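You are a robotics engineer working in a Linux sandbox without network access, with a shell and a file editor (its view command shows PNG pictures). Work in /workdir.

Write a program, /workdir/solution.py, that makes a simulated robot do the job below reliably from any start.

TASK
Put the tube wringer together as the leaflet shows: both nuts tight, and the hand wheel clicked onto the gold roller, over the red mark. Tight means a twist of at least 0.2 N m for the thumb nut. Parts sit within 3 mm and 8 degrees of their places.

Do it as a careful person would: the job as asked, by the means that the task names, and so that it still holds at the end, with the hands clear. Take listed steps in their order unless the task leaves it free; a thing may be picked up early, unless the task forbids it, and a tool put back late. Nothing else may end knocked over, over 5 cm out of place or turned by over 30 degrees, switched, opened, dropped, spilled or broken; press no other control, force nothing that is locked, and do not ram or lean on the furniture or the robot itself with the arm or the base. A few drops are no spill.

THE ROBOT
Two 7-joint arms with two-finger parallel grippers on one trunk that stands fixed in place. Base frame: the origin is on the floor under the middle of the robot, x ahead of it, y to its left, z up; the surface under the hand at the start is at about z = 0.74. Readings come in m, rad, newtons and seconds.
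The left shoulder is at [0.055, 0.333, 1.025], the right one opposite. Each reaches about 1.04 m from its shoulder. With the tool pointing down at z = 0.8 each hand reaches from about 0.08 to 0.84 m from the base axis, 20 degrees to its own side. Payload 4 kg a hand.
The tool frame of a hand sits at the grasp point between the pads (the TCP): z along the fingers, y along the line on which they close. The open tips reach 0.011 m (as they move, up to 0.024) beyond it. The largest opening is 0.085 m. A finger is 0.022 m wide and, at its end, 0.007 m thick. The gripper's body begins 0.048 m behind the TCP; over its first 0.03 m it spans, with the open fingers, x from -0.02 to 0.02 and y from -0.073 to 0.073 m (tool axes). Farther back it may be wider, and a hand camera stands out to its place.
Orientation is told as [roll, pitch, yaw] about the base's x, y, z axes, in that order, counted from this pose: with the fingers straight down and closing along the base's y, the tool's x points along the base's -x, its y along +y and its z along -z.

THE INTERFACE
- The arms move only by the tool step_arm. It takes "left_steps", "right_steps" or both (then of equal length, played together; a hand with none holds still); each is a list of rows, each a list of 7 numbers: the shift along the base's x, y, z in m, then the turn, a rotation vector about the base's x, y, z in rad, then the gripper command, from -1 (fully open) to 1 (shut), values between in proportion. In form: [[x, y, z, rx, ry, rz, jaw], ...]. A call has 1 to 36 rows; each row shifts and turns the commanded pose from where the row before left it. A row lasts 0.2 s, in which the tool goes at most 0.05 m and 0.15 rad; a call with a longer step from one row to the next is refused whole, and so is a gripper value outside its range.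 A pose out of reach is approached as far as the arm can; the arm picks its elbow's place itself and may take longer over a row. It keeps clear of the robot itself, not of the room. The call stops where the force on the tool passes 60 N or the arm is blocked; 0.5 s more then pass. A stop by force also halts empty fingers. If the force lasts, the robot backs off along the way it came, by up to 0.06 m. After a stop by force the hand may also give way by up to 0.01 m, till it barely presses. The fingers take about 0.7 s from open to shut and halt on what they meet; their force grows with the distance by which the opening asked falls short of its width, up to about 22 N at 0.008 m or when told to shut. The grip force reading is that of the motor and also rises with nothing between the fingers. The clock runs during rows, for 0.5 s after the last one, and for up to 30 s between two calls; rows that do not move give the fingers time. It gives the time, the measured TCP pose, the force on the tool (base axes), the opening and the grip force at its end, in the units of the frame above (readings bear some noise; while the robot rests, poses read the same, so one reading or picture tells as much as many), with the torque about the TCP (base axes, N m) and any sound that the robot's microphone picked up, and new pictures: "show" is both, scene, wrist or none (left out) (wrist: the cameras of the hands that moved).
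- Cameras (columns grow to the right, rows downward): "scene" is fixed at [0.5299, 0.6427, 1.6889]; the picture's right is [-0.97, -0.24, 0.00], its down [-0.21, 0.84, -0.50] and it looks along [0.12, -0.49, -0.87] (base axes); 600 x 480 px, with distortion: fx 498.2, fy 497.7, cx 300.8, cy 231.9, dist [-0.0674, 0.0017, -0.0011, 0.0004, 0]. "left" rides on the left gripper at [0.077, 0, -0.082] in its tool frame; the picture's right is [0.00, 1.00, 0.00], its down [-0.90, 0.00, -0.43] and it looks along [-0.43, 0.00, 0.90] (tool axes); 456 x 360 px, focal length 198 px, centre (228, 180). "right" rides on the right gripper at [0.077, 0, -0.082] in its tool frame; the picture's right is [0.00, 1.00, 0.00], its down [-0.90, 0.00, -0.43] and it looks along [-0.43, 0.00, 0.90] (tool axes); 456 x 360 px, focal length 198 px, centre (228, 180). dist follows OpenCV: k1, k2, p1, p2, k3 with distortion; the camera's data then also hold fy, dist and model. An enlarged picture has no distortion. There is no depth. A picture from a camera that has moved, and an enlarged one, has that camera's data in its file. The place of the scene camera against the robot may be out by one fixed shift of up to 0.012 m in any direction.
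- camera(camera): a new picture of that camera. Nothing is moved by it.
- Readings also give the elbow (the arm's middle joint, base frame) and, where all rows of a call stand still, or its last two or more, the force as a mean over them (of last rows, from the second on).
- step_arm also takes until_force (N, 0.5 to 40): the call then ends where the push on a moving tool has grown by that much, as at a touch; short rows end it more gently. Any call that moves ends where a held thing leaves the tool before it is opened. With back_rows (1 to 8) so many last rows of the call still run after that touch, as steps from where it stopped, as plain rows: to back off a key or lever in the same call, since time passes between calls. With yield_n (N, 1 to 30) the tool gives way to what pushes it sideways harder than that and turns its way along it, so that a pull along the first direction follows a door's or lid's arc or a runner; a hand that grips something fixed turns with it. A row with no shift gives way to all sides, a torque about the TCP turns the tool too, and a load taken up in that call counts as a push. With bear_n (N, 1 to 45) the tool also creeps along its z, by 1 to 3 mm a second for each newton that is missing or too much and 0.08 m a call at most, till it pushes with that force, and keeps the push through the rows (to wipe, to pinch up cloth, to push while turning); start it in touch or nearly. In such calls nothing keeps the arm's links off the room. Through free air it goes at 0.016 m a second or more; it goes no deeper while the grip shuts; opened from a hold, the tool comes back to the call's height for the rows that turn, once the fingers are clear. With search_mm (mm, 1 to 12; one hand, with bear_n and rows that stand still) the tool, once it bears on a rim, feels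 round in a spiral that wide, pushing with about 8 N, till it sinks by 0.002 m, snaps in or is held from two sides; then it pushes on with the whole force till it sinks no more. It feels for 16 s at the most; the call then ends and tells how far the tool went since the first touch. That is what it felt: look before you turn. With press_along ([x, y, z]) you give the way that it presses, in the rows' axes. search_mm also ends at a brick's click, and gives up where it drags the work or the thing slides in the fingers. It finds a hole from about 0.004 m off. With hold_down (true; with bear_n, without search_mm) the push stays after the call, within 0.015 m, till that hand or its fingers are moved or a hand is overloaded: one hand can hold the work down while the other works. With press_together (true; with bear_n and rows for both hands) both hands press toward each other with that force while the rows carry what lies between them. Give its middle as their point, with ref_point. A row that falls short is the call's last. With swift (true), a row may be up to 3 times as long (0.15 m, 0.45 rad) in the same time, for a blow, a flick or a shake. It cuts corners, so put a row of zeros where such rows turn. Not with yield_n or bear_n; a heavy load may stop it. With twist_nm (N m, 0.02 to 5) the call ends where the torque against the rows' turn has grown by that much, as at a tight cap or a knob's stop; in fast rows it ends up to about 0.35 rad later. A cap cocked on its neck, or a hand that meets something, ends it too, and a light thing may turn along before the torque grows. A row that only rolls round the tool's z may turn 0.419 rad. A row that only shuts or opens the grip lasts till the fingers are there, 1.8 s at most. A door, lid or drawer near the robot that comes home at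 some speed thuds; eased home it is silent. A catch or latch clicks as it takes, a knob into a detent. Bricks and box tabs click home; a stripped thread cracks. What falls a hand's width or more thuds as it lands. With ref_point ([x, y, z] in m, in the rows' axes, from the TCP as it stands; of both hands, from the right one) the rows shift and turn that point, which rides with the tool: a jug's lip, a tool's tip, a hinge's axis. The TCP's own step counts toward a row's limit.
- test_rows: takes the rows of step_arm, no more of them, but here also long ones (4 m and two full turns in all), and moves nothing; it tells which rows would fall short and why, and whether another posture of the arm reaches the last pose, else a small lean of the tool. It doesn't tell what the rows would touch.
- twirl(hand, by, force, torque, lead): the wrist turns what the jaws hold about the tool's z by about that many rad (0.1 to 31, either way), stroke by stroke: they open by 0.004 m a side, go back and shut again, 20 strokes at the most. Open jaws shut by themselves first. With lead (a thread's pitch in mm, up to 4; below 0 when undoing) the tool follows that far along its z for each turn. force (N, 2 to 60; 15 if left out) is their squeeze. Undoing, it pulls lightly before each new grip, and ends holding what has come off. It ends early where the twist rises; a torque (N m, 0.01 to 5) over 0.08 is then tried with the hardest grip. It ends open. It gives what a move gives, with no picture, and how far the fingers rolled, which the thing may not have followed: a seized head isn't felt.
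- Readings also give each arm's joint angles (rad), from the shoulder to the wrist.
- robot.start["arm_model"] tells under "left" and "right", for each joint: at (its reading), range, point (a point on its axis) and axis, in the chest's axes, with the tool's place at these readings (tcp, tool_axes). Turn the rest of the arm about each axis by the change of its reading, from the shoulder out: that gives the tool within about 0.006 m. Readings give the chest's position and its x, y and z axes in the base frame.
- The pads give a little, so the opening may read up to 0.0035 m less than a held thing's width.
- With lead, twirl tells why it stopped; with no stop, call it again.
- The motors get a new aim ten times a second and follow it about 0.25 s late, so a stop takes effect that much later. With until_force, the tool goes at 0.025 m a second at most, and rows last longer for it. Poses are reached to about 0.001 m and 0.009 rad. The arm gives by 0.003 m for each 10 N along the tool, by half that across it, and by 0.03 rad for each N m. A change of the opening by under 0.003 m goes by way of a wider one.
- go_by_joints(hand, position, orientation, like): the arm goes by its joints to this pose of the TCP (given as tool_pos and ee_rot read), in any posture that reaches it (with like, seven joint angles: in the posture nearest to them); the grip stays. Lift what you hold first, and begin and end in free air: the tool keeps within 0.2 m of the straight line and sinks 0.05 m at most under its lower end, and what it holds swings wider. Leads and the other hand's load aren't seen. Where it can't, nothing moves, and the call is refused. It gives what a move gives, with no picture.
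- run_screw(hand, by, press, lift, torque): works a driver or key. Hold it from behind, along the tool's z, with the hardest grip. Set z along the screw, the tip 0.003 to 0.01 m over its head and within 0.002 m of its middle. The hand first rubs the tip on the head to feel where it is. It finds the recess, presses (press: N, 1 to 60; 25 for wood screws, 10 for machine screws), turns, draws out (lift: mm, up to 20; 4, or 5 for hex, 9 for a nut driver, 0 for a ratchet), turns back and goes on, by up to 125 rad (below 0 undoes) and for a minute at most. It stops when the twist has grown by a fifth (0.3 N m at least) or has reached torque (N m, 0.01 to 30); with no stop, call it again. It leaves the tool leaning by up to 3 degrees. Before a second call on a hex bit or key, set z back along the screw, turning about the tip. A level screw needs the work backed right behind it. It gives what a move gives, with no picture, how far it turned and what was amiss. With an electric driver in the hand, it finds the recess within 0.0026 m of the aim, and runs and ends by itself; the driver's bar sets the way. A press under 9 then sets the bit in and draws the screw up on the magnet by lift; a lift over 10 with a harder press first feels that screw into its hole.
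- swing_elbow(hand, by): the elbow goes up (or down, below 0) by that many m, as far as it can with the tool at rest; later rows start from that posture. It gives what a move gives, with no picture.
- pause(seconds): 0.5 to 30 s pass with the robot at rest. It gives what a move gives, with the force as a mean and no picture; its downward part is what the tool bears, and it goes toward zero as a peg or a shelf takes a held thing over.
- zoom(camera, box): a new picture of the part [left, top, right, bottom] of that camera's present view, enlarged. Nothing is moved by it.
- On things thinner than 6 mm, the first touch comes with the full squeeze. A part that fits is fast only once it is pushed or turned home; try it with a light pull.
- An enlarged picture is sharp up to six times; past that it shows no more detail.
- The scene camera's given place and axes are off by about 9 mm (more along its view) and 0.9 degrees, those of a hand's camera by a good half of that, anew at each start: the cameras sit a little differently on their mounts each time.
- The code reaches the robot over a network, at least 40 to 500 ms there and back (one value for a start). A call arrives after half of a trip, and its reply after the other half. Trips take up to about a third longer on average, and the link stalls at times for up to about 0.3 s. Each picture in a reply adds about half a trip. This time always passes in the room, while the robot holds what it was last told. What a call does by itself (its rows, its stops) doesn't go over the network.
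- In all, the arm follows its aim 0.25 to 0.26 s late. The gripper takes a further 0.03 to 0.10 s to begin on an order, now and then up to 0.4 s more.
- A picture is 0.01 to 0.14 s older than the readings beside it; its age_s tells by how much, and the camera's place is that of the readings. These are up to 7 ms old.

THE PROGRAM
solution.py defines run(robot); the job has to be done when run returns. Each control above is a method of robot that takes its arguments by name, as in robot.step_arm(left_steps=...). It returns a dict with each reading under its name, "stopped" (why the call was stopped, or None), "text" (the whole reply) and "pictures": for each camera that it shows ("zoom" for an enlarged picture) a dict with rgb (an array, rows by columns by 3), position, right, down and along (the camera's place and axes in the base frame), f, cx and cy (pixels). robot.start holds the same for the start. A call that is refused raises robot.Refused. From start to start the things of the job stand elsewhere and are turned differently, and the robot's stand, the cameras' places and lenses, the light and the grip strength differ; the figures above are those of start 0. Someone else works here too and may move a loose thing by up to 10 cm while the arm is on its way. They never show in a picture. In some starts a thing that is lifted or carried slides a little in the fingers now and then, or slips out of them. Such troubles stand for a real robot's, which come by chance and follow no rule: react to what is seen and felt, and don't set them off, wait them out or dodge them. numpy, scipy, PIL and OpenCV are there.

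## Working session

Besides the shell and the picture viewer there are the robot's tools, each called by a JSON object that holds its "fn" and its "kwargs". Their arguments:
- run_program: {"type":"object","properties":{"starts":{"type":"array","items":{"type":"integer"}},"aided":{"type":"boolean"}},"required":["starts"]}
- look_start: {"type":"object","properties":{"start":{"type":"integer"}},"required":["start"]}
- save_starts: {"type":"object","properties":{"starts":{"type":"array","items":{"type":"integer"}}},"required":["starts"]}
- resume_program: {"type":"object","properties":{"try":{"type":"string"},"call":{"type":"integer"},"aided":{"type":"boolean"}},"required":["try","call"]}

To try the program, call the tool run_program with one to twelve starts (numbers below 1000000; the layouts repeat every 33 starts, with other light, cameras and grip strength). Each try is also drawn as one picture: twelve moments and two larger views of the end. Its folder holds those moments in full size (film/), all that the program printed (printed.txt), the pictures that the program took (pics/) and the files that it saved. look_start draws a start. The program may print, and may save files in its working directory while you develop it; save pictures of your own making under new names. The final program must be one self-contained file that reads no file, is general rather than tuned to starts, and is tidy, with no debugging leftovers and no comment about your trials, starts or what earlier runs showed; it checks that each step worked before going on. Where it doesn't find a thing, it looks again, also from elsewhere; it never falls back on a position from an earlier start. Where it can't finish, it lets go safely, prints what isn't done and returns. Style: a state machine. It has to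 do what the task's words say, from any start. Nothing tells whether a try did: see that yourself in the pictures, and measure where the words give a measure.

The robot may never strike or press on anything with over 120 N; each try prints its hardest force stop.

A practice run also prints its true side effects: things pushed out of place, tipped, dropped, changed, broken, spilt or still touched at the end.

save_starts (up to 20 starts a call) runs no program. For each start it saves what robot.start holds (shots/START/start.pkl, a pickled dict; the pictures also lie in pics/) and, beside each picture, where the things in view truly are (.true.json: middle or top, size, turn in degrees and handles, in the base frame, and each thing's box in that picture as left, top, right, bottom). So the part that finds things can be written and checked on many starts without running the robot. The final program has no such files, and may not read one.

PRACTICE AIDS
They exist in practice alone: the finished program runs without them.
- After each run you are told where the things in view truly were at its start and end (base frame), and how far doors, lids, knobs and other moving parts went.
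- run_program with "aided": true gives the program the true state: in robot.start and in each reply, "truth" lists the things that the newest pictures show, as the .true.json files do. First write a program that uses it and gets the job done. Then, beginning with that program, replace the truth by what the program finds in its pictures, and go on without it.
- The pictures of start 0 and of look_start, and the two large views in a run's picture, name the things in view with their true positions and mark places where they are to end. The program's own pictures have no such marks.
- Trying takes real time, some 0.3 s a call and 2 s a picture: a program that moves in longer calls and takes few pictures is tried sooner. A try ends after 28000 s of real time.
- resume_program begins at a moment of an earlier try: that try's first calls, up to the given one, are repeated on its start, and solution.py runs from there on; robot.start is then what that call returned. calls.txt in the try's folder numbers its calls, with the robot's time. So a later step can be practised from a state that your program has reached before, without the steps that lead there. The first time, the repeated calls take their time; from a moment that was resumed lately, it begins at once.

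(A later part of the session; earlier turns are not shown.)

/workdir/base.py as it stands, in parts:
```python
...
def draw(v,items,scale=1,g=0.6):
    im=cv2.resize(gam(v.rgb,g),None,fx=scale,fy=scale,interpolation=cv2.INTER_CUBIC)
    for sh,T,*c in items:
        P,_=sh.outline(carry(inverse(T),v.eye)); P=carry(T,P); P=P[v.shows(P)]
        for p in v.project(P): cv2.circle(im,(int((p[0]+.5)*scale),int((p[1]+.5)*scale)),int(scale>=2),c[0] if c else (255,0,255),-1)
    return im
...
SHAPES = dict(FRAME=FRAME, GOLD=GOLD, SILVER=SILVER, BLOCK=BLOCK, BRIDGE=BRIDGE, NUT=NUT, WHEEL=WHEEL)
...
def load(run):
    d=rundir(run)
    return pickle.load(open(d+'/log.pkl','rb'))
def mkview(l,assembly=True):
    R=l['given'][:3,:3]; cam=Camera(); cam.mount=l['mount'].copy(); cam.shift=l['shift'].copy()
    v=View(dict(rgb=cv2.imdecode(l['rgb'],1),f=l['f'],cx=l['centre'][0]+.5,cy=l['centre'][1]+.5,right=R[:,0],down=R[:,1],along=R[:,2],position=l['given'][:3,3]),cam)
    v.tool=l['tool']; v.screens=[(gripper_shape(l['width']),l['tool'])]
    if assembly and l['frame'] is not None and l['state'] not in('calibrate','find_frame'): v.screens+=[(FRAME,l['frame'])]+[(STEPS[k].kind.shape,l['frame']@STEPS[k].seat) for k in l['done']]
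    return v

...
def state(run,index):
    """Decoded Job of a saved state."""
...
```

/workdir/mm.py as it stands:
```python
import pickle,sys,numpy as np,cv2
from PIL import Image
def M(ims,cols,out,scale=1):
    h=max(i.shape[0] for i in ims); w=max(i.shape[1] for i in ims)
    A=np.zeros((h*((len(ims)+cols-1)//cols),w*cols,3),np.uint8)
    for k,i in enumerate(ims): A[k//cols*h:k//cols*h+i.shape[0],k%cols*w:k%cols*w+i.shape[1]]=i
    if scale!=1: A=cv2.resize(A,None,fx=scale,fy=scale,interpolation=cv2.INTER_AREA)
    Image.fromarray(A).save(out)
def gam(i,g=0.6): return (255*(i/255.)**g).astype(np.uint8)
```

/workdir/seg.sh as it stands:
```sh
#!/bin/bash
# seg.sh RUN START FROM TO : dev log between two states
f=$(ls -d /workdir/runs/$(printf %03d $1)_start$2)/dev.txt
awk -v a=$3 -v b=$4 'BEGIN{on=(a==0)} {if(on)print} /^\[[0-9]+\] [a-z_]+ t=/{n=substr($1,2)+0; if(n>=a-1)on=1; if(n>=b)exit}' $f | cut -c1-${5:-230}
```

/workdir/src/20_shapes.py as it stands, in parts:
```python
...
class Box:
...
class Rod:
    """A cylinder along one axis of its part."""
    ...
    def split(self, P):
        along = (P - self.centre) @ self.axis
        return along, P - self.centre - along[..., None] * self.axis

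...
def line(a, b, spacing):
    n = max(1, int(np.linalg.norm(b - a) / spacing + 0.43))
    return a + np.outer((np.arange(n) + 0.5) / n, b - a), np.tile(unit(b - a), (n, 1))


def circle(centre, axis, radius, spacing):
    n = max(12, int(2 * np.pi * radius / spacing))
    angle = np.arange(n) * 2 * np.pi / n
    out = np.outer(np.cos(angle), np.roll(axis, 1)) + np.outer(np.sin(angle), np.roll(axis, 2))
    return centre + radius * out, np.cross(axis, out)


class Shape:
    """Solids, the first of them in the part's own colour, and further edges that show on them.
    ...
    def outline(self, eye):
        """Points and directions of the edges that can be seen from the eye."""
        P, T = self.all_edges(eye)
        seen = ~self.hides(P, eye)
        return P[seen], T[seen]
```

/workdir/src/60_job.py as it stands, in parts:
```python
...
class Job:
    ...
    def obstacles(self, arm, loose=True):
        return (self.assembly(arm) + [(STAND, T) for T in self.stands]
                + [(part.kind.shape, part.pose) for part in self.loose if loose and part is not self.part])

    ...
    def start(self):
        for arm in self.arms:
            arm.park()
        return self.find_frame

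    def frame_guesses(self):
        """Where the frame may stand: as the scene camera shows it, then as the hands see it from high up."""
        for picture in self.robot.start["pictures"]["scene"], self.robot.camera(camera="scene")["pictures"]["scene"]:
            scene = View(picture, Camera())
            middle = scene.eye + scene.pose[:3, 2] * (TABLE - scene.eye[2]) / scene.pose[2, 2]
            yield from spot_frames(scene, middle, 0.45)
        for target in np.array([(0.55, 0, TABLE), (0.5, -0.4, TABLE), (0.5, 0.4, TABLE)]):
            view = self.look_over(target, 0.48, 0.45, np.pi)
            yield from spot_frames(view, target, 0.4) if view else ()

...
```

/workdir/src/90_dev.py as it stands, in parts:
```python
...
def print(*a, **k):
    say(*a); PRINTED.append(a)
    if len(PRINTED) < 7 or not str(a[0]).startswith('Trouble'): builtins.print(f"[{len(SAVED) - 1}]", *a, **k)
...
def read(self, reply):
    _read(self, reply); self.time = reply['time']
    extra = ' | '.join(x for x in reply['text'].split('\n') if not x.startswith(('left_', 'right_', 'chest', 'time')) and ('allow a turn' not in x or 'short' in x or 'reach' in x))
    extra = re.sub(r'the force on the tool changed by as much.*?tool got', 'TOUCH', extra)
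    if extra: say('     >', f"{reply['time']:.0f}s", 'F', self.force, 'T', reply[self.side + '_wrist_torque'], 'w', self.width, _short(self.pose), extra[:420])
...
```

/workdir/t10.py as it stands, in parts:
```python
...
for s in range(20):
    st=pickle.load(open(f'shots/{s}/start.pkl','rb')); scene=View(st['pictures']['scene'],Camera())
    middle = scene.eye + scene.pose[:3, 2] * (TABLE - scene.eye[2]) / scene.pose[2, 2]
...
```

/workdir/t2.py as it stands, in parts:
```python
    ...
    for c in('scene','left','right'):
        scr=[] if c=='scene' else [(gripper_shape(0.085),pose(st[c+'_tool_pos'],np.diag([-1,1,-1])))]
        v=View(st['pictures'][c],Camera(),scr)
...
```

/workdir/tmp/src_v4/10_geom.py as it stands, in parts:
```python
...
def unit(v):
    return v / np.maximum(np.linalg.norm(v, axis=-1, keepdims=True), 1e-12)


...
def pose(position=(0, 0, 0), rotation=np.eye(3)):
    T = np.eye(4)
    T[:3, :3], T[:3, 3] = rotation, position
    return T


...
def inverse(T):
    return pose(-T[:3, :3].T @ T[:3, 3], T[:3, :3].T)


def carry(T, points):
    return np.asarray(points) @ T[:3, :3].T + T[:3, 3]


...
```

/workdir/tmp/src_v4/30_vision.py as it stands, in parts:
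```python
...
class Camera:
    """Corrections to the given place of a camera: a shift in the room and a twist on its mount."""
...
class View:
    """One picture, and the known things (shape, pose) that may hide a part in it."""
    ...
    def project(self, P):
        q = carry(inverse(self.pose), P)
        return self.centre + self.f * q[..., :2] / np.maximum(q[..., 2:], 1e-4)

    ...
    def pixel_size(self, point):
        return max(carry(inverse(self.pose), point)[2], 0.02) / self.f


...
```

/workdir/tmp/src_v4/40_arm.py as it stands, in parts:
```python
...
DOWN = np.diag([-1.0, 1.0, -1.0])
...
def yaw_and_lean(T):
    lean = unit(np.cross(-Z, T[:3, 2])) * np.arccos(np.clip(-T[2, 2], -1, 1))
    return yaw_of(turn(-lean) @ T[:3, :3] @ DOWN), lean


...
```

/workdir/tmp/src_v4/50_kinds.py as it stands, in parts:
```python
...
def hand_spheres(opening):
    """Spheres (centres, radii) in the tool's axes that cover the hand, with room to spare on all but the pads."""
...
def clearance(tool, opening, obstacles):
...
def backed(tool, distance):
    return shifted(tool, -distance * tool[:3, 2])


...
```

View /workdir/tmp/a.png

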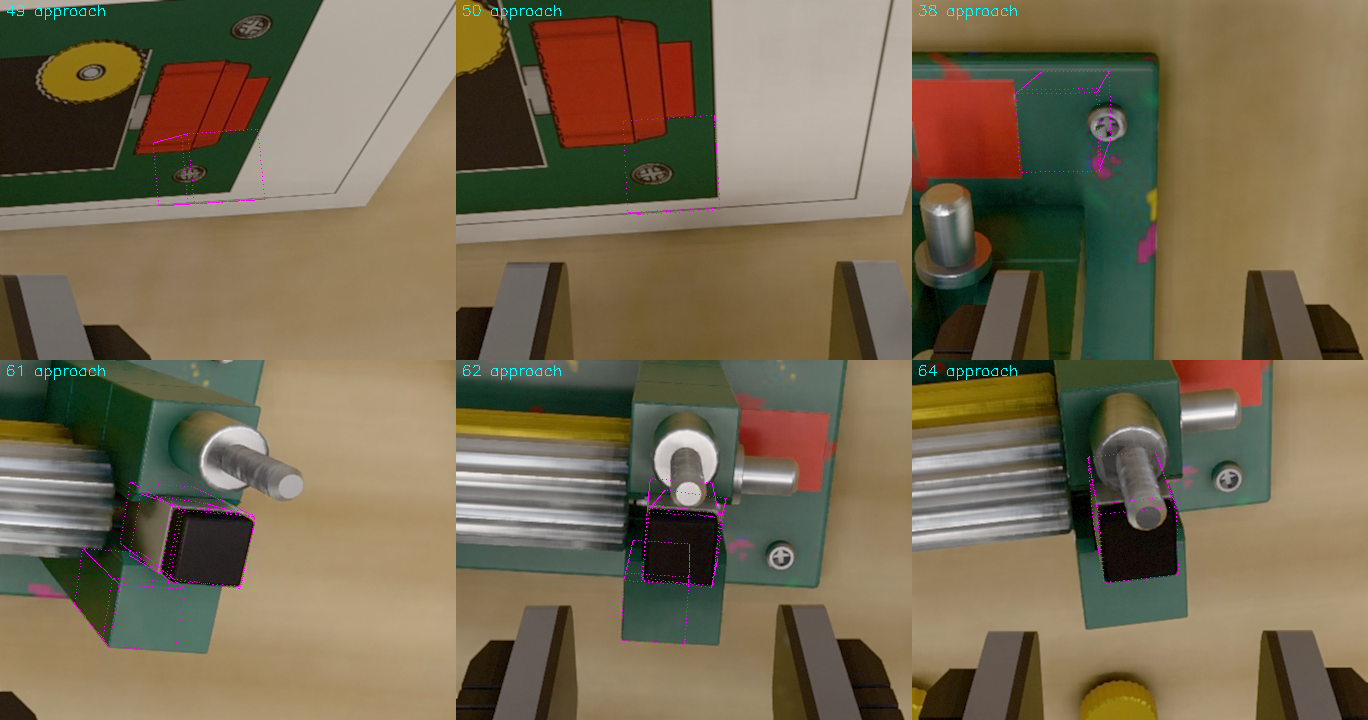

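```bash
cd /workdir && cat > appr.py <<'EOF'
import glob,re,sys
import numpy as np
R={}
for run in sys.argv[1:]:
  for d in sorted(glob.glob('runs/%03d_start*'%int(run))):
    L=open(d+'/dev.txt').read().split('\n'); kind=None
    for i,l in enumerate(L[:-1]):
        m=re.match(r'\[\d+\] choose \S+ \S+ (.*?)/(\d) ([\d.]+)',l)
        if m: kind=m[1]; far=float(m[3])
        if re.match(r'\[\d+\] approach',l):
            m=re.match(r'\s+spot#(\d+) (\d) ([\d.]+) \((.*?)\)',L[i-1])
            if not m: continue
            nxt=[x for x in L[i+1:i+14] if x.startswith(('[','Trouble'))][:2]
            ok='pick' in nxt[0] and 'Trouble' not in nxt[1]
            if ok: R.setdefault((kind,m[2]),[]).append((float(m[3]),far))
            elif 'choose' not in nxt[0]: print(d[5:],kind,m[1],m[2],m[3],m[4],far,[n[:60] for n in nxt if 'Trouble' in n])
for k,v in sorted(R.items()): v=np.array(v); print(k,len(v),'close',np.sort(v[:,0])[:6],np.median(v[:,0]),'far',np.sort(v[:,1])[:6])
EOF
python3 appr.py 13 14 15 | cut -c1-190 | awk '!/^014/ || NR%3==0'
```

```text
013_start0 pressure block 67 0 0.38 0.6928,0.0316,0.7630,90.1 0.61 ['Trouble: the pressure block is not where it was seen']
013_start0 pressure block 89 0 0.43 0.7538,0.2127,0.7550,92.3 0.61 ['Trouble: the pressure block is not where it was seen']
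013_start0 pressure block 97 0 0.51 0.7372,0.0316,0.7630,0.3 0.54 ['Trouble: the pressure block is not where it was seen']
013_start0 pressure block 117 0 0.41 0.6794,0.0280,0.7550,-3.4 0.52 ['Trouble: the pressure block is not where it was seen']
013_start0 pressure block 125 2 0.35 0.6152,-0.0878,0.7548,-104.4 0.58 ['Trouble: the pressure block is not where it was seen']
013_start0 pressure block 133 0 0.47 0.6784,0.2124,0.7550,-0.5 0.55 ['Trouble: the pressure block is not where it was seen']
014_start4 pressure block 66 0 0.37 0.5291,0.1072,0.7550,91.8 0.52 ['Trouble: the pressure block is not where it was seen']
014_start4 pressure block 103 0 0.47 0.8206,-0.1716,0.7630,9.2 0.57 ['Trouble: the pressure block is not where it was seen']
014_start4 thumb nut 165 1 0.34 0.6505,-0.2874,0.7524,-27.6 0.53 ['Trouble: the thumb nut is not where it was seen']
014_start4 thumb nut 189 1 0.18 0.5403,-0.1416,0.7604,-105.6 0.52 ['Trouble: the thumb nut is not where it was seen']
014_start7 pressure block 85 0 0.48 0.6542,0.0654,0.7550,0.2 0.59 ['Trouble: the pressure block is not where it was seen']
014_start7 bridge 115 0 0.40 0.7265,-0.0119,0.7400,72.2 0.54 ['Trouble: the bridge is not where it was seen']
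014_start7 thumb nut 186 1 0.49 0.6425,0.0977,0.7524,-109.7 0.52 ['Trouble: the thumb nut is not where it was seen']
015_start35 pressure block 38 0 0.44 0.5894,-0.0770,0.7755,91.0 0.57 ['Trouble: the pressure block is not where it was seen']
015_start35 pressure block 50 0 0.60 0.8307,-0.0402,0.7613,81.8 0.54 ['Trouble: the fingers met something on the way to the pressur']
015_start38 pressure block 34 0 0.45 0.7041,0.0384,0.7448,-0.3 0.65 ['Trouble: the pressure block is not where it was seen']
015_start39 thumb nut 31 0 0.94 0.4840,0.0588,0.7470,-0.0 1.1 ['Trouble: the fingers met something on the way to the thumb n']
015_start43 pressure block 37 1 0.59 0.5717,-0.1244,0.8309,-174.3 0.7 []
('bridge', '0') 20 close [0.77 0.78 0.79 0.8  0.8  0.8 ] 0.83 far [0.73 0.76 0.83 0.83 0.85 0.85]
('gold roller', '0') 35 close [0.57 0.6  0.61 0.65 0.67 0.67] 0.73 far [0.65 0.66 0.67 0.69 0.69 0.7 ]
('hand wheel', '0') 21 close [0.64 0.68 0.72 0.72 0.72 0.73] 0.76 far [0.7  0.71 0.74 0.74 0.75 0.75]
('hand wheel', '2') 2 close [0.78 0.78] 0.78 far [0.81 0.81]
('pressure block', '0') 50 close [0.53 0.61 0.61 0.62 0.72 0.73] 0.85 far [0.57 0.6  0.63 0.63 0.63 0.64]
('pressure block', '1') 5 close [0.83 0.83 0.87 0.87 0.96] 0.87 far [0.79 0.85 0.88 0.92 0.96]
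('silver roller', '0') 27 close [0.7  0.71 0.71 0.73 0.73 0.75] 0.8 far [0.69 0.71 0.72 0.72 0.73 0.74]
('thumb nut', '0') 41 close [0.74 0.77 0.77 0.77 0.8  0.81] 0.91 far [0.95 0.96 0.97 0.99 1.01 1.01]
('thumb nut', '1') 1 close [0.6] 0.6 far [1.1]
('thumb nut', '2') 3 close [1.01 1.02 1.03] 1.02 far [1.05 1.07 1.1 ]
```

```bash
cd /workdir && sed -i 's|if ok: R.setdefault|if ok and float(m[3])<0.68: print("LOW",d[5:],kind,m[1],m[2],m[3],m[4],far)\n            if ok: R.setdefault|' appr.py && python3 appr.py 13 14 15 | grep LOW; ./seg.sh 15 39 40 43 200
```

```text
LOW 013_start16 gold roller 12 0 0.60 0.6243,-0.1553,0.7609,-103.6 0.71
LOW 013_start16 pressure block 18 0 0.61 0.5442,0.1576,0.7550,5.6 0.6
LOW 013_start16 hand wheel 41 0 0.64 0.7582,-0.1886,0.7688,-103.6 0.7
LOW 013_start3 thumb nut 44 1 0.60 0.6147,0.1750,0.7524,92.1 1.1
LOW 013_start6 gold roller 12 0 0.67 0.4707,-0.1982,0.7609,-80.0 0.67
LOW 014_start16 gold roller 12 0 0.61 0.6244,-0.1551,0.7609,-103.5 0.71
LOW 014_start2 gold roller 30 0 0.57 0.5521,0.0332,0.7529,-37.0 0.71
LOW 014_start6 gold roller 12 0 0.67 0.4706,-0.1981,0.7609,-79.8 0.74
LOW 015_start35 pressure block 64 0 0.61 0.6160,-0.0265,0.8263,1.2 0.63
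LOW 015_start37 gold roller 12 0 0.65 0.5066,-0.1882,0.7609,-113.3 0.74
LOW 015_start38 pressure block 46 0 0.53 0.6668,0.0740,0.8208,-0.3 0.67
LOW 015_start43 pressure block 47 0 0.62 0.5657,-0.1262,0.8197,-0.8 0.7
[40] choose t=563 cpu=6.3 thumb nut/0 1.10 (0.4835,0.0585,0.7470,0.0) left cost 0.28 lean 0/0 spot None
    view#30 true [([0.484, 0.058, 0.747], 105.0), ([0.547, 0.076, 0.853], 45.0)]
    spot#31 0 0.94 (0.4840,0.0588,0.7470,-0.0); 0 0.80 (0.4819,0.0559,0.7550,0.0)
[41] approach t=576 cpu=0.5 
     > 579s F [-0.5  0.5  0.8] T [-0.02, -0.05, 0.0] w 0.0421 (0.4851,0.0575,0.7768,-159.8) stopped in row 6 (left hand): TOUCH
    feel [ 0.19  1.13 26.97] -> [ 1.09 -1.27  9.87] F [-0.5  0.5  0.8]
[42] pick t=579 cpu=0.0 w 0.0421 q [ 0.24  0.87 -0.55  1.63  0.59  0.81  1.74]
Trouble: the fingers met something on the way to the thumb nut
[43] recover t=589 cpu=0.0 
```

```bash
cd /workdir && cat > sv2.py <<'EOF'
from base import *
ims=[]; sc=float(sys.argv[1]); cols=int(sys.argv[2]); C={}
for a in sys.argv[3:]:
    r,s,k=a.split(':'); L=C.get((r,s)) or C.setdefault((r,s),load(f'{r}:{s}'))
    l=L[int(k)]; v=mkview(l,False); fits=[f for f in l['fits'] if f[0] in SHAPES]
    fits=sorted(fits,key=lambda f:-f[3])[:1]
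    im=draw(v,[(SHAPES[f[0]],f[2]) for f in fits],sc); cv2.putText(im,f"{a} {l['state']} "+' '.join('%.2f'%f[3] for f in fits),(5,15),0,0.5,(0,255,255),1); ims.append(im)
M(ims,cols,'tmp/a.png')
EOF
python3 sv2.py 1 3 13:16:12 13:16:18 13:16:41 13:3:44 13:6:12 15:37:12 15:39:30 15:39:31 15:39:32; ./seg.sh 15 39 44 46 250 | grep true
```

```text
(no output)
```

View /workdir/tmp/a.png

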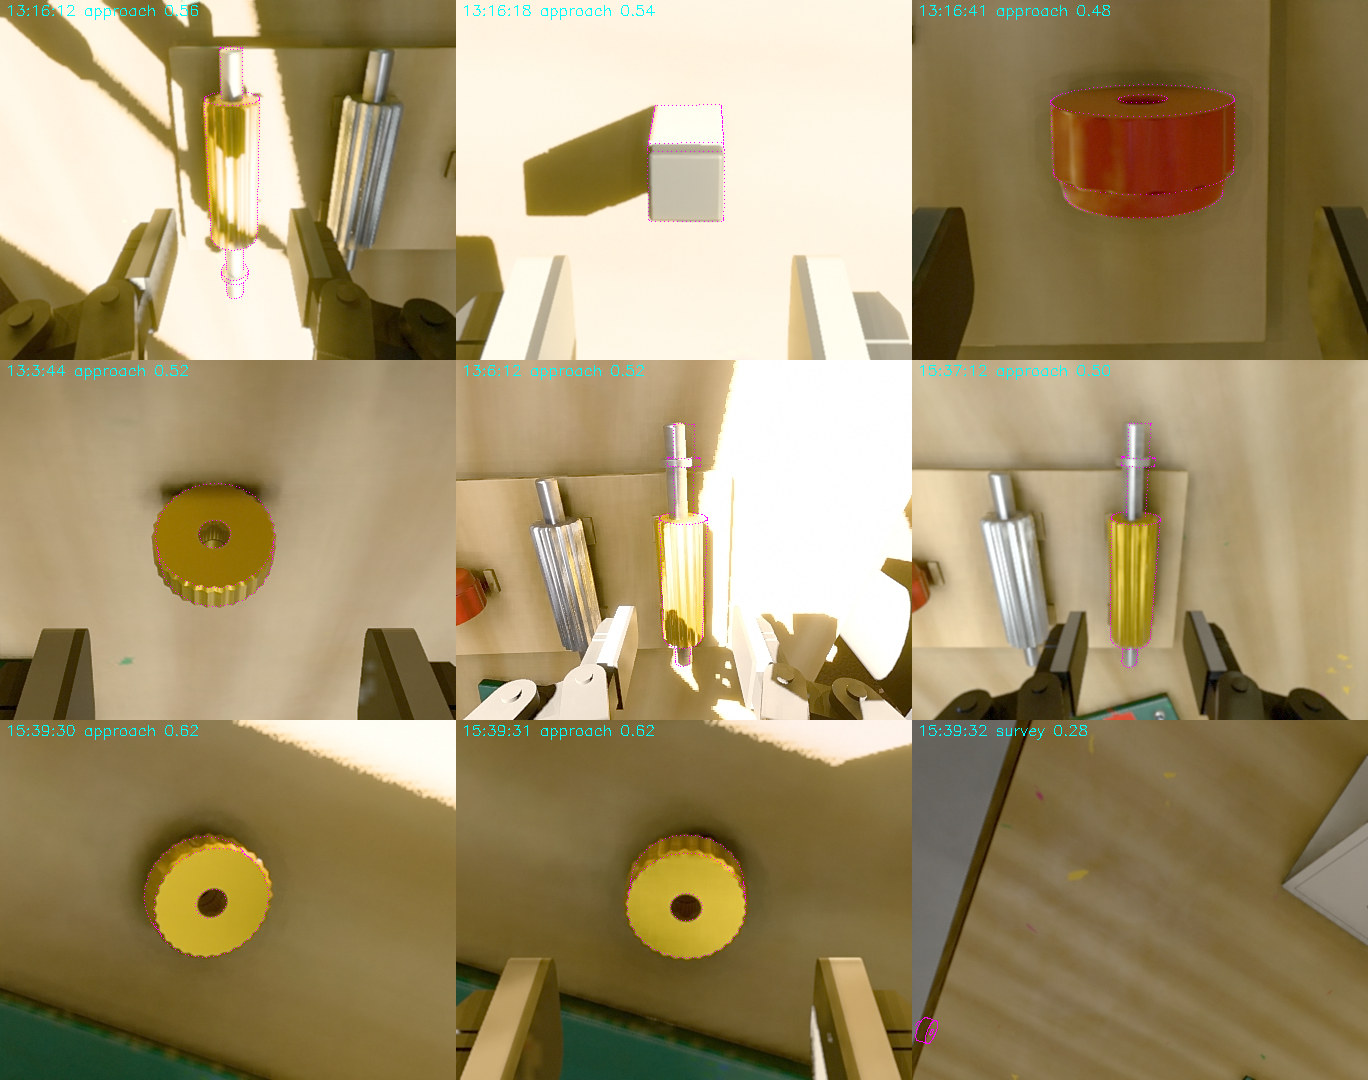

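```bash
cd /workdir && ./seg.sh 15 39 43 49 200 | grep -v "fit#"; python3 - <<'EOF'
from base import *
j=state('15:39',42); a=j.arm; m=j.move
tool=j.part.pose@m.tool
print(m.opening, a.opening, clearance(tool,a.opening,j.obstacles(a)), tool[:3,3], np.degrees(yaw_and_lean(tool)[0]))
for sh,T in j.obstacles(a): print([k for k,v in SHAPES.items() if v is sh], T[:3,3], min(clearance(backed(tool,b),a.opening,[(sh,T)]) for b in (0,0.01)))
print(carry(inverse(j.frame),tool[:3,3]), j.frame[:3,:3].T@tool[:3,:3])
EOF
```

```text
Trouble: the fingers met something on the way to the thumb nut
[43] recover t=589 cpu=0.0 
[44] survey t=636 cpu=38.4 thumb nut/0 1.09 (0.4836,0.0581,0.7470,0.0); hand wheel/0 0.74 (0.6073,-0.1675,0.7688,-77.1)
    spot#38 0 1.04 (0.4836,0.0581,0.7480,0.0); 0 1.02 (0.4834,0.0580,0.7481,-0.0); 0 1.02 (0.4834,0.0580,0.7480,-0.0); 0 1.01 (0.4834,0.0580,0.7483,-0.0)
    spot#40 0 0.90 (0.4836,0.0581,0.7480,-0.0); 0 0.88 (0.4834,0.0580,0.7481,-0.0); 0 0.88 (0.4834,0.0580,0.7480,-0.0); 0 0.86 (0.4834,0.0580,0.7483,-0.0)
[45] search_frame t=656 cpu=55.9 thumb nut/0 1.09 (0.4836,0.0581,0.7470,0.0); hand wheel/0 0.74 (0.6073,-0.1675,0.7688,-77.1)
[46] calibrate t=707 cpu=1.1 
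[46] choose t=707 cpu=12.9 thumb nut/0 1.09 (0.4836,0.0581,0.7470,0.0) right cost 0.67 lean 0/0 spot None
    spot#47 0 0.90 (0.4830,0.0584,0.7479,-0.0); 0 0.89 (0.4830,0.0584,0.7479,0.0); 2 0.69 (0.4832,0.0584,0.7527,180.0); 2 0.69 (0.4832,0.0584,0.7528,-180.0)
[47] approach t=719 cpu=8.0 
    feel [ 1.8  -1.07 27.27] -> [-0.3   1.13  1.47] F [-0.6  0.  -0.6]
    feel [ -85.13 -101.67 -104.6 ] -> [ -84.73 -102.35  -82.7 ] F [ 0.1  0.7 -0.2]
[48] pick t=733 cpu=0.0 w 0.0255 q [ 0.34  1.08 -0.85  1.27  0.78  1.16  1.38]
[49] carry_over t=738 cpu=0.0 w 0.0255 q [ 0.25  0.93 -0.66  1.06  0.54  1.31  0.56]
0.0426 0.0426 0.004463753225425915 [0.484  0.0588 0.7669] 19.999999999999993
['FRAME'] [0.5663 0.0251 0.74  ] 0.004463753225425915
['GOLD'] [0.5663 0.0251 0.7754] 0.004463753225425915
['SILVER'] [0.5663 0.0251 0.8014] 0.004463753225425915
['BLOCK'] [0.5662 0.0761 0.8214] 0.004463753225425915
['BLOCK'] [ 0.5663 -0.0259  0.8214] 0.004463753225425915
['BRIDGE'] [0.5663 0.0251 0.8365] 0.004463753225425915
['NUT'] [0.5472 0.0761 0.8525] 0.004463753225425915
[] [ 0.4718 -0.1974  0.74  ] 0.004463753225425915
[] [ 0.6065 -0.1677  0.74  ] 0.004463753225425915
[] [ 0.5352 -0.1831  0.74  ] 0.004463753225425915
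['WHEEL'] [ 0.6065 -0.1677  0.7688] 0.004463753225425915
[-0.0338 -0.0822  0.0269] [[ 0.3406 -0.9402  0.    ]
 [-0.9402 -0.3406 -0.    ]
 [ 0.     -0.     -1.    ]]
```

```bash
cd /workdir && ls runs/015_start39 runs/015_start39/film; grep -n "57[0-9]\.\|58[0-9]\." runs/015_start39/calls.txt | cut -c1-300
```

```text
runs/015_start39:
calls.txt
dev.txt
film
film.png
log.pkl
pics
printed.txt
solution.py
states.pkl

runs/015_start39/film:
00_0s.png
01_22s.png
02_56s.png
03_109s.png
04_154s.png
05_191s.png
06_244s.png
07_325s.png
08_514s.png
09_645s.png
10_822s.png
11_1034s.png
180:180 573.9 s step_arm
181:181 574.0 s zoom
182:182 575.9 s step_arm
183:183 576.0 s zoom
184:184 577.5 s step_arm
185:185 579.4 s step_arm
186:186 580.4 s step_arm
187:187 581.6 s step_arm
188:188 583.3 s step_arm
189:189 588.6 s go_by_joints
```

View /workdir/runs/015_start39/film.png

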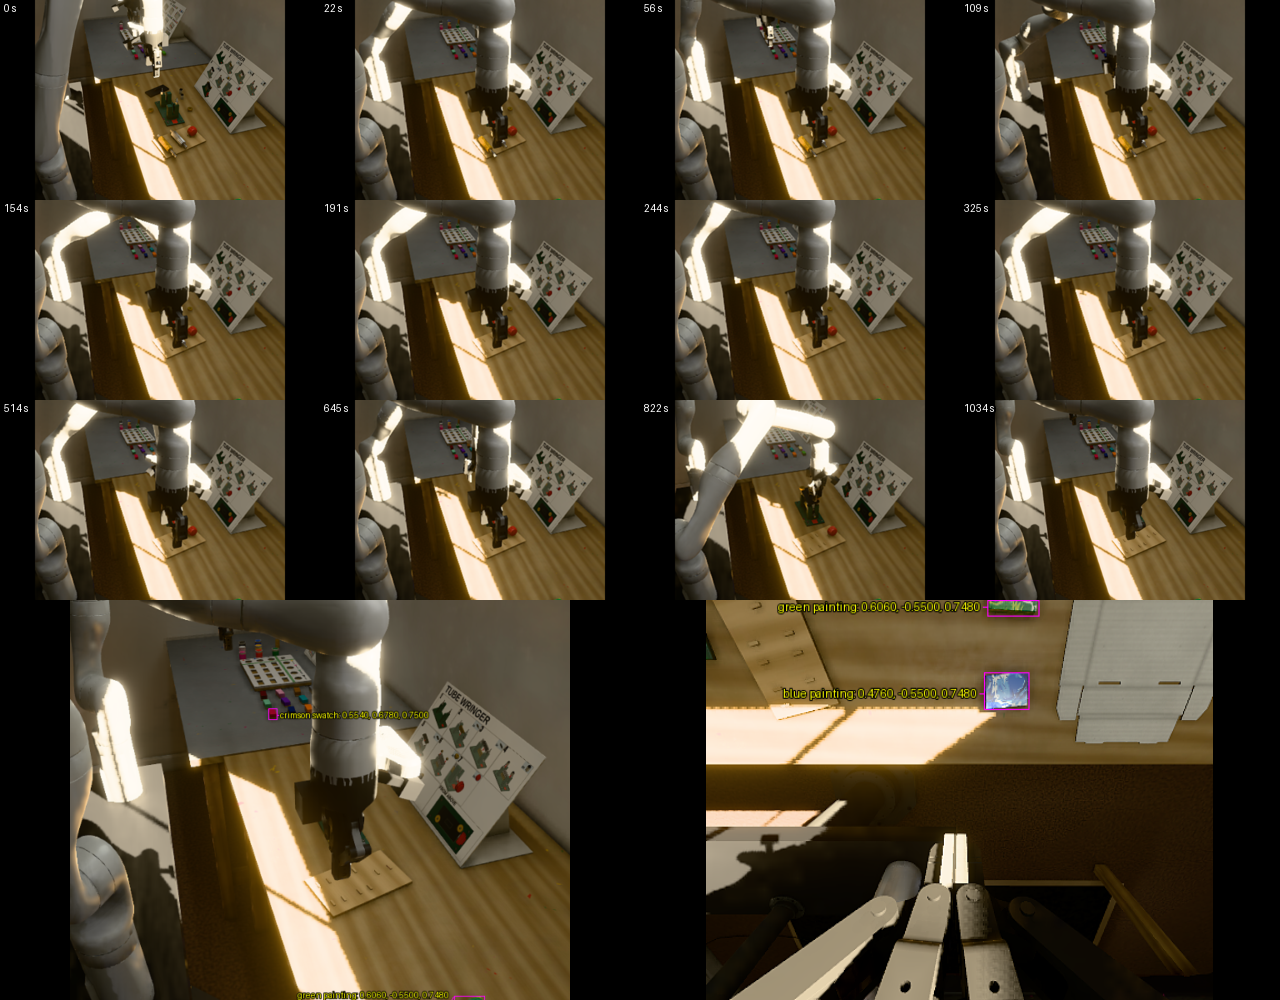

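```bash
cd /workdir && cat > handchk.py <<'EOF'
from base import *
ims=[]
for s in (6,0,3,8,13,16):
    st=pickle.load(open(f'shots/{s}/start.pkl','rb')); v=View(st['pictures']['scene'],Camera())
    for side in ('left','right'):
        T=pose(st[side+'_tool_pos'],Rotation.from_euler('xyz',st[side+'_ee_rot']).as_matrix()@DOWN)
        c=v.project(carry(T,[(0,0,-0.1)]))[0]
        if not (60<c[0]<540 and 60<c[1]<420): continue
        sc=3; im=cv2.resize(gam(v.rgb,0.5),None,fx=sc,fy=sc,interpolation=cv2.INTER_CUBIC)
        C,R=hand_spheres(0.085)
        for p,r in zip(carry(T,C),R):
            if r>0.02: cv2.circle(im,tuple(int(x) for x in (v.project(p[None])[0]+.5)*sc),int(r/v.pixel_size(p)*sc),(255,0,255),1)
        a,b=v.project(carry(T,[(0,0,0),(0.1,0,0)]))*sc; cv2.line(im,tuple(a.astype(int)),tuple(b.astype(int)),(0,255,0),1)
        x,y=(c*sc).astype(int); im=cv2.copyMakeBorder(im,300,300,300,300,0)[y:y+600,x+50:x+550]; cv2.putText(im,f'{s} {side}',(5,15),0,0.5,(0,255,255),1); ims.append(im)
print(len(ims)); M(ims[:6],3,'tmp/a.png')
EOF
python3 handchk.py
```

```text
5
```

View /workdir/tmp/a.png

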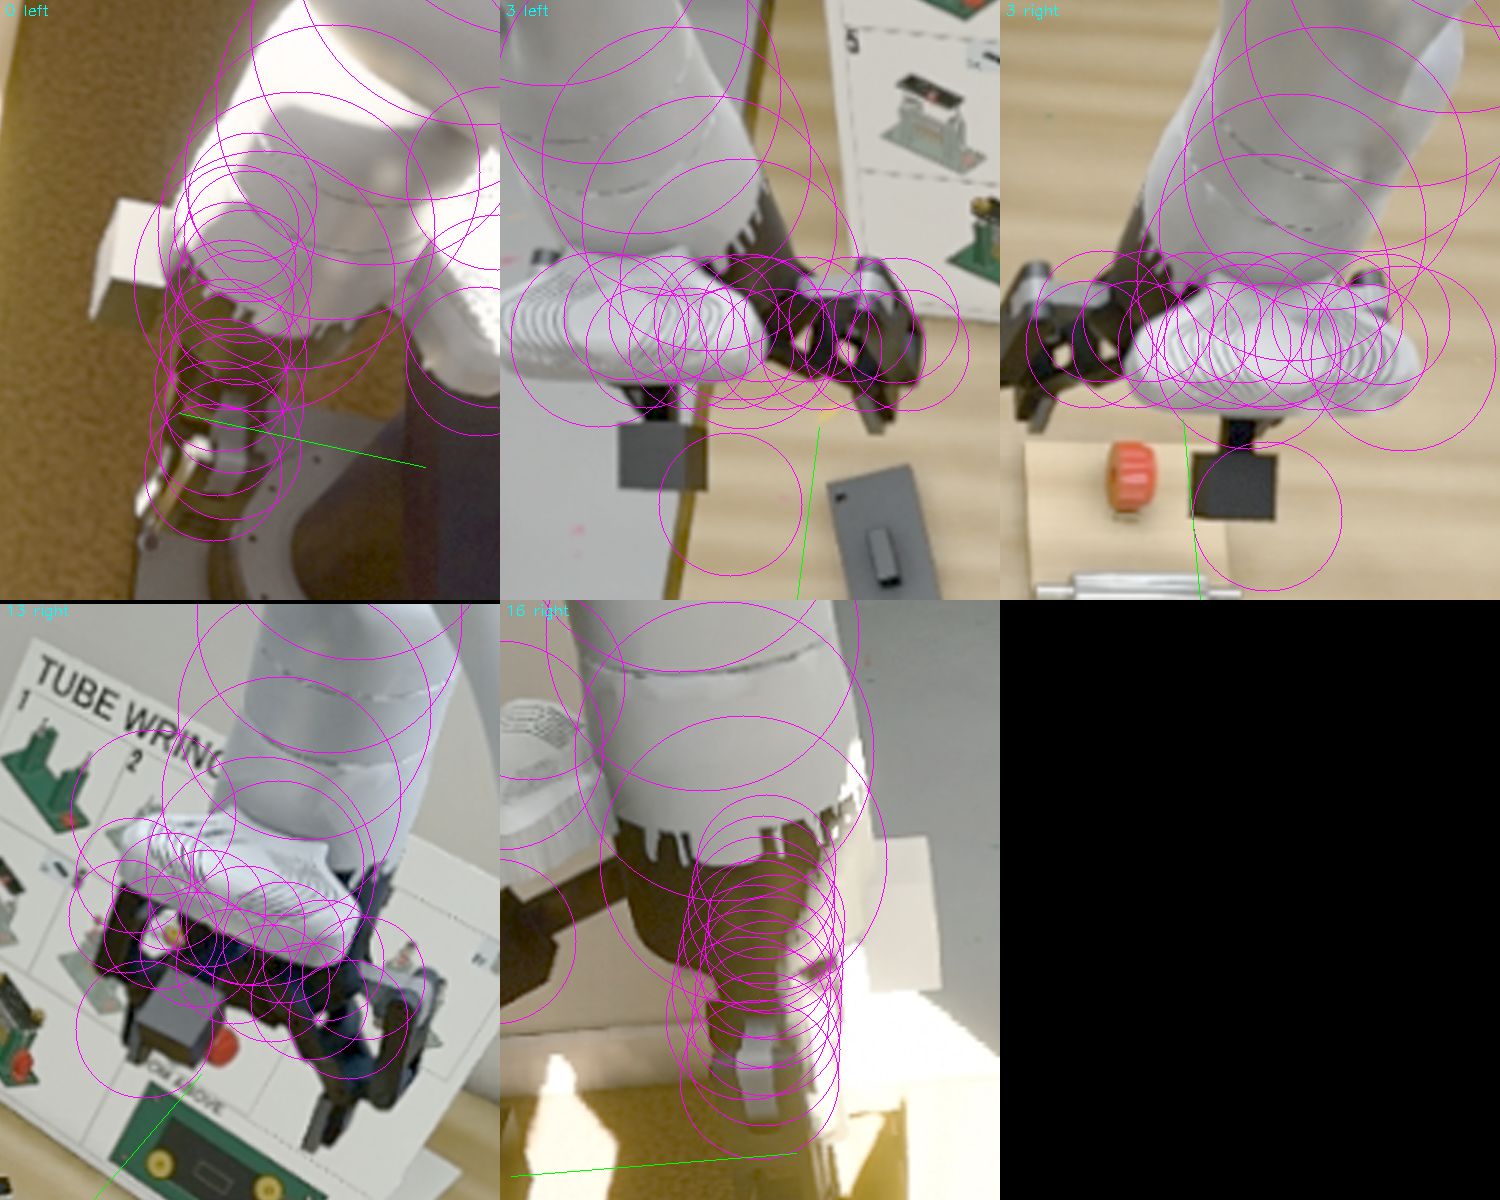

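```bash
cd /workdir && cat > handchk.py <<'EOF'
from base import *
ims=[]
B=Shape([Box((-62,-36),(-20,20),(-122,-82))],cell=1.0); C=Shape([Rod(Z,(-140,-76),38)],cell=1.0)
for s in range(20):
    st=pickle.load(open(f'shots/{s}/start.pkl','rb')); v=View(st['pictures']['scene'],Camera())
    for side in ('left','right'):
        T=pose(st[side+'_tool_pos'],Rotation.from_euler('xyz',st[side+'_ee_rot']).as_matrix()@DOWN)
        c=v.project(carry(T,[(-0.03,0,-0.07)]))[0]; e=unit(carry(inverse(T),v.eye))
        if not (40<c[0]<560 and 40<c[1]<440) or e[0]>0.3: continue
        sc=3; im=cv2.resize(gam(v.rgb,0.5),None,fx=sc,fy=sc,interpolation=cv2.INTER_CUBIC)
        for sh,col in ((B,(255,0,255)),(C,(0,255,0)),(Shape([Box((-11,11),(s_*42.5,s_*49.7),(-27,11)) for s_ in (-1,1)]),(0,255,255))):
            for p in v.project(carry(T,sh.outline(carry(inverse(T),v.eye))[0])): cv2.circle(im,tuple(int(x) for x in (p+.5)*sc),1,col,-1)
        x,y=(c*sc).astype(int); im=cv2.copyMakeBorder(im,300,300,300,300,0)[y+50:y+550,x+90:x+510]; cv2.putText(im,f'{s} {side} {np.round(e,1)}',(5,15),0,0.5,(0,255,255),1); ims.append(im)
print(len(ims)); M(ims[:8],4,'tmp/a.png')
EOF
python3 handchk.py
```

```text
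17
```

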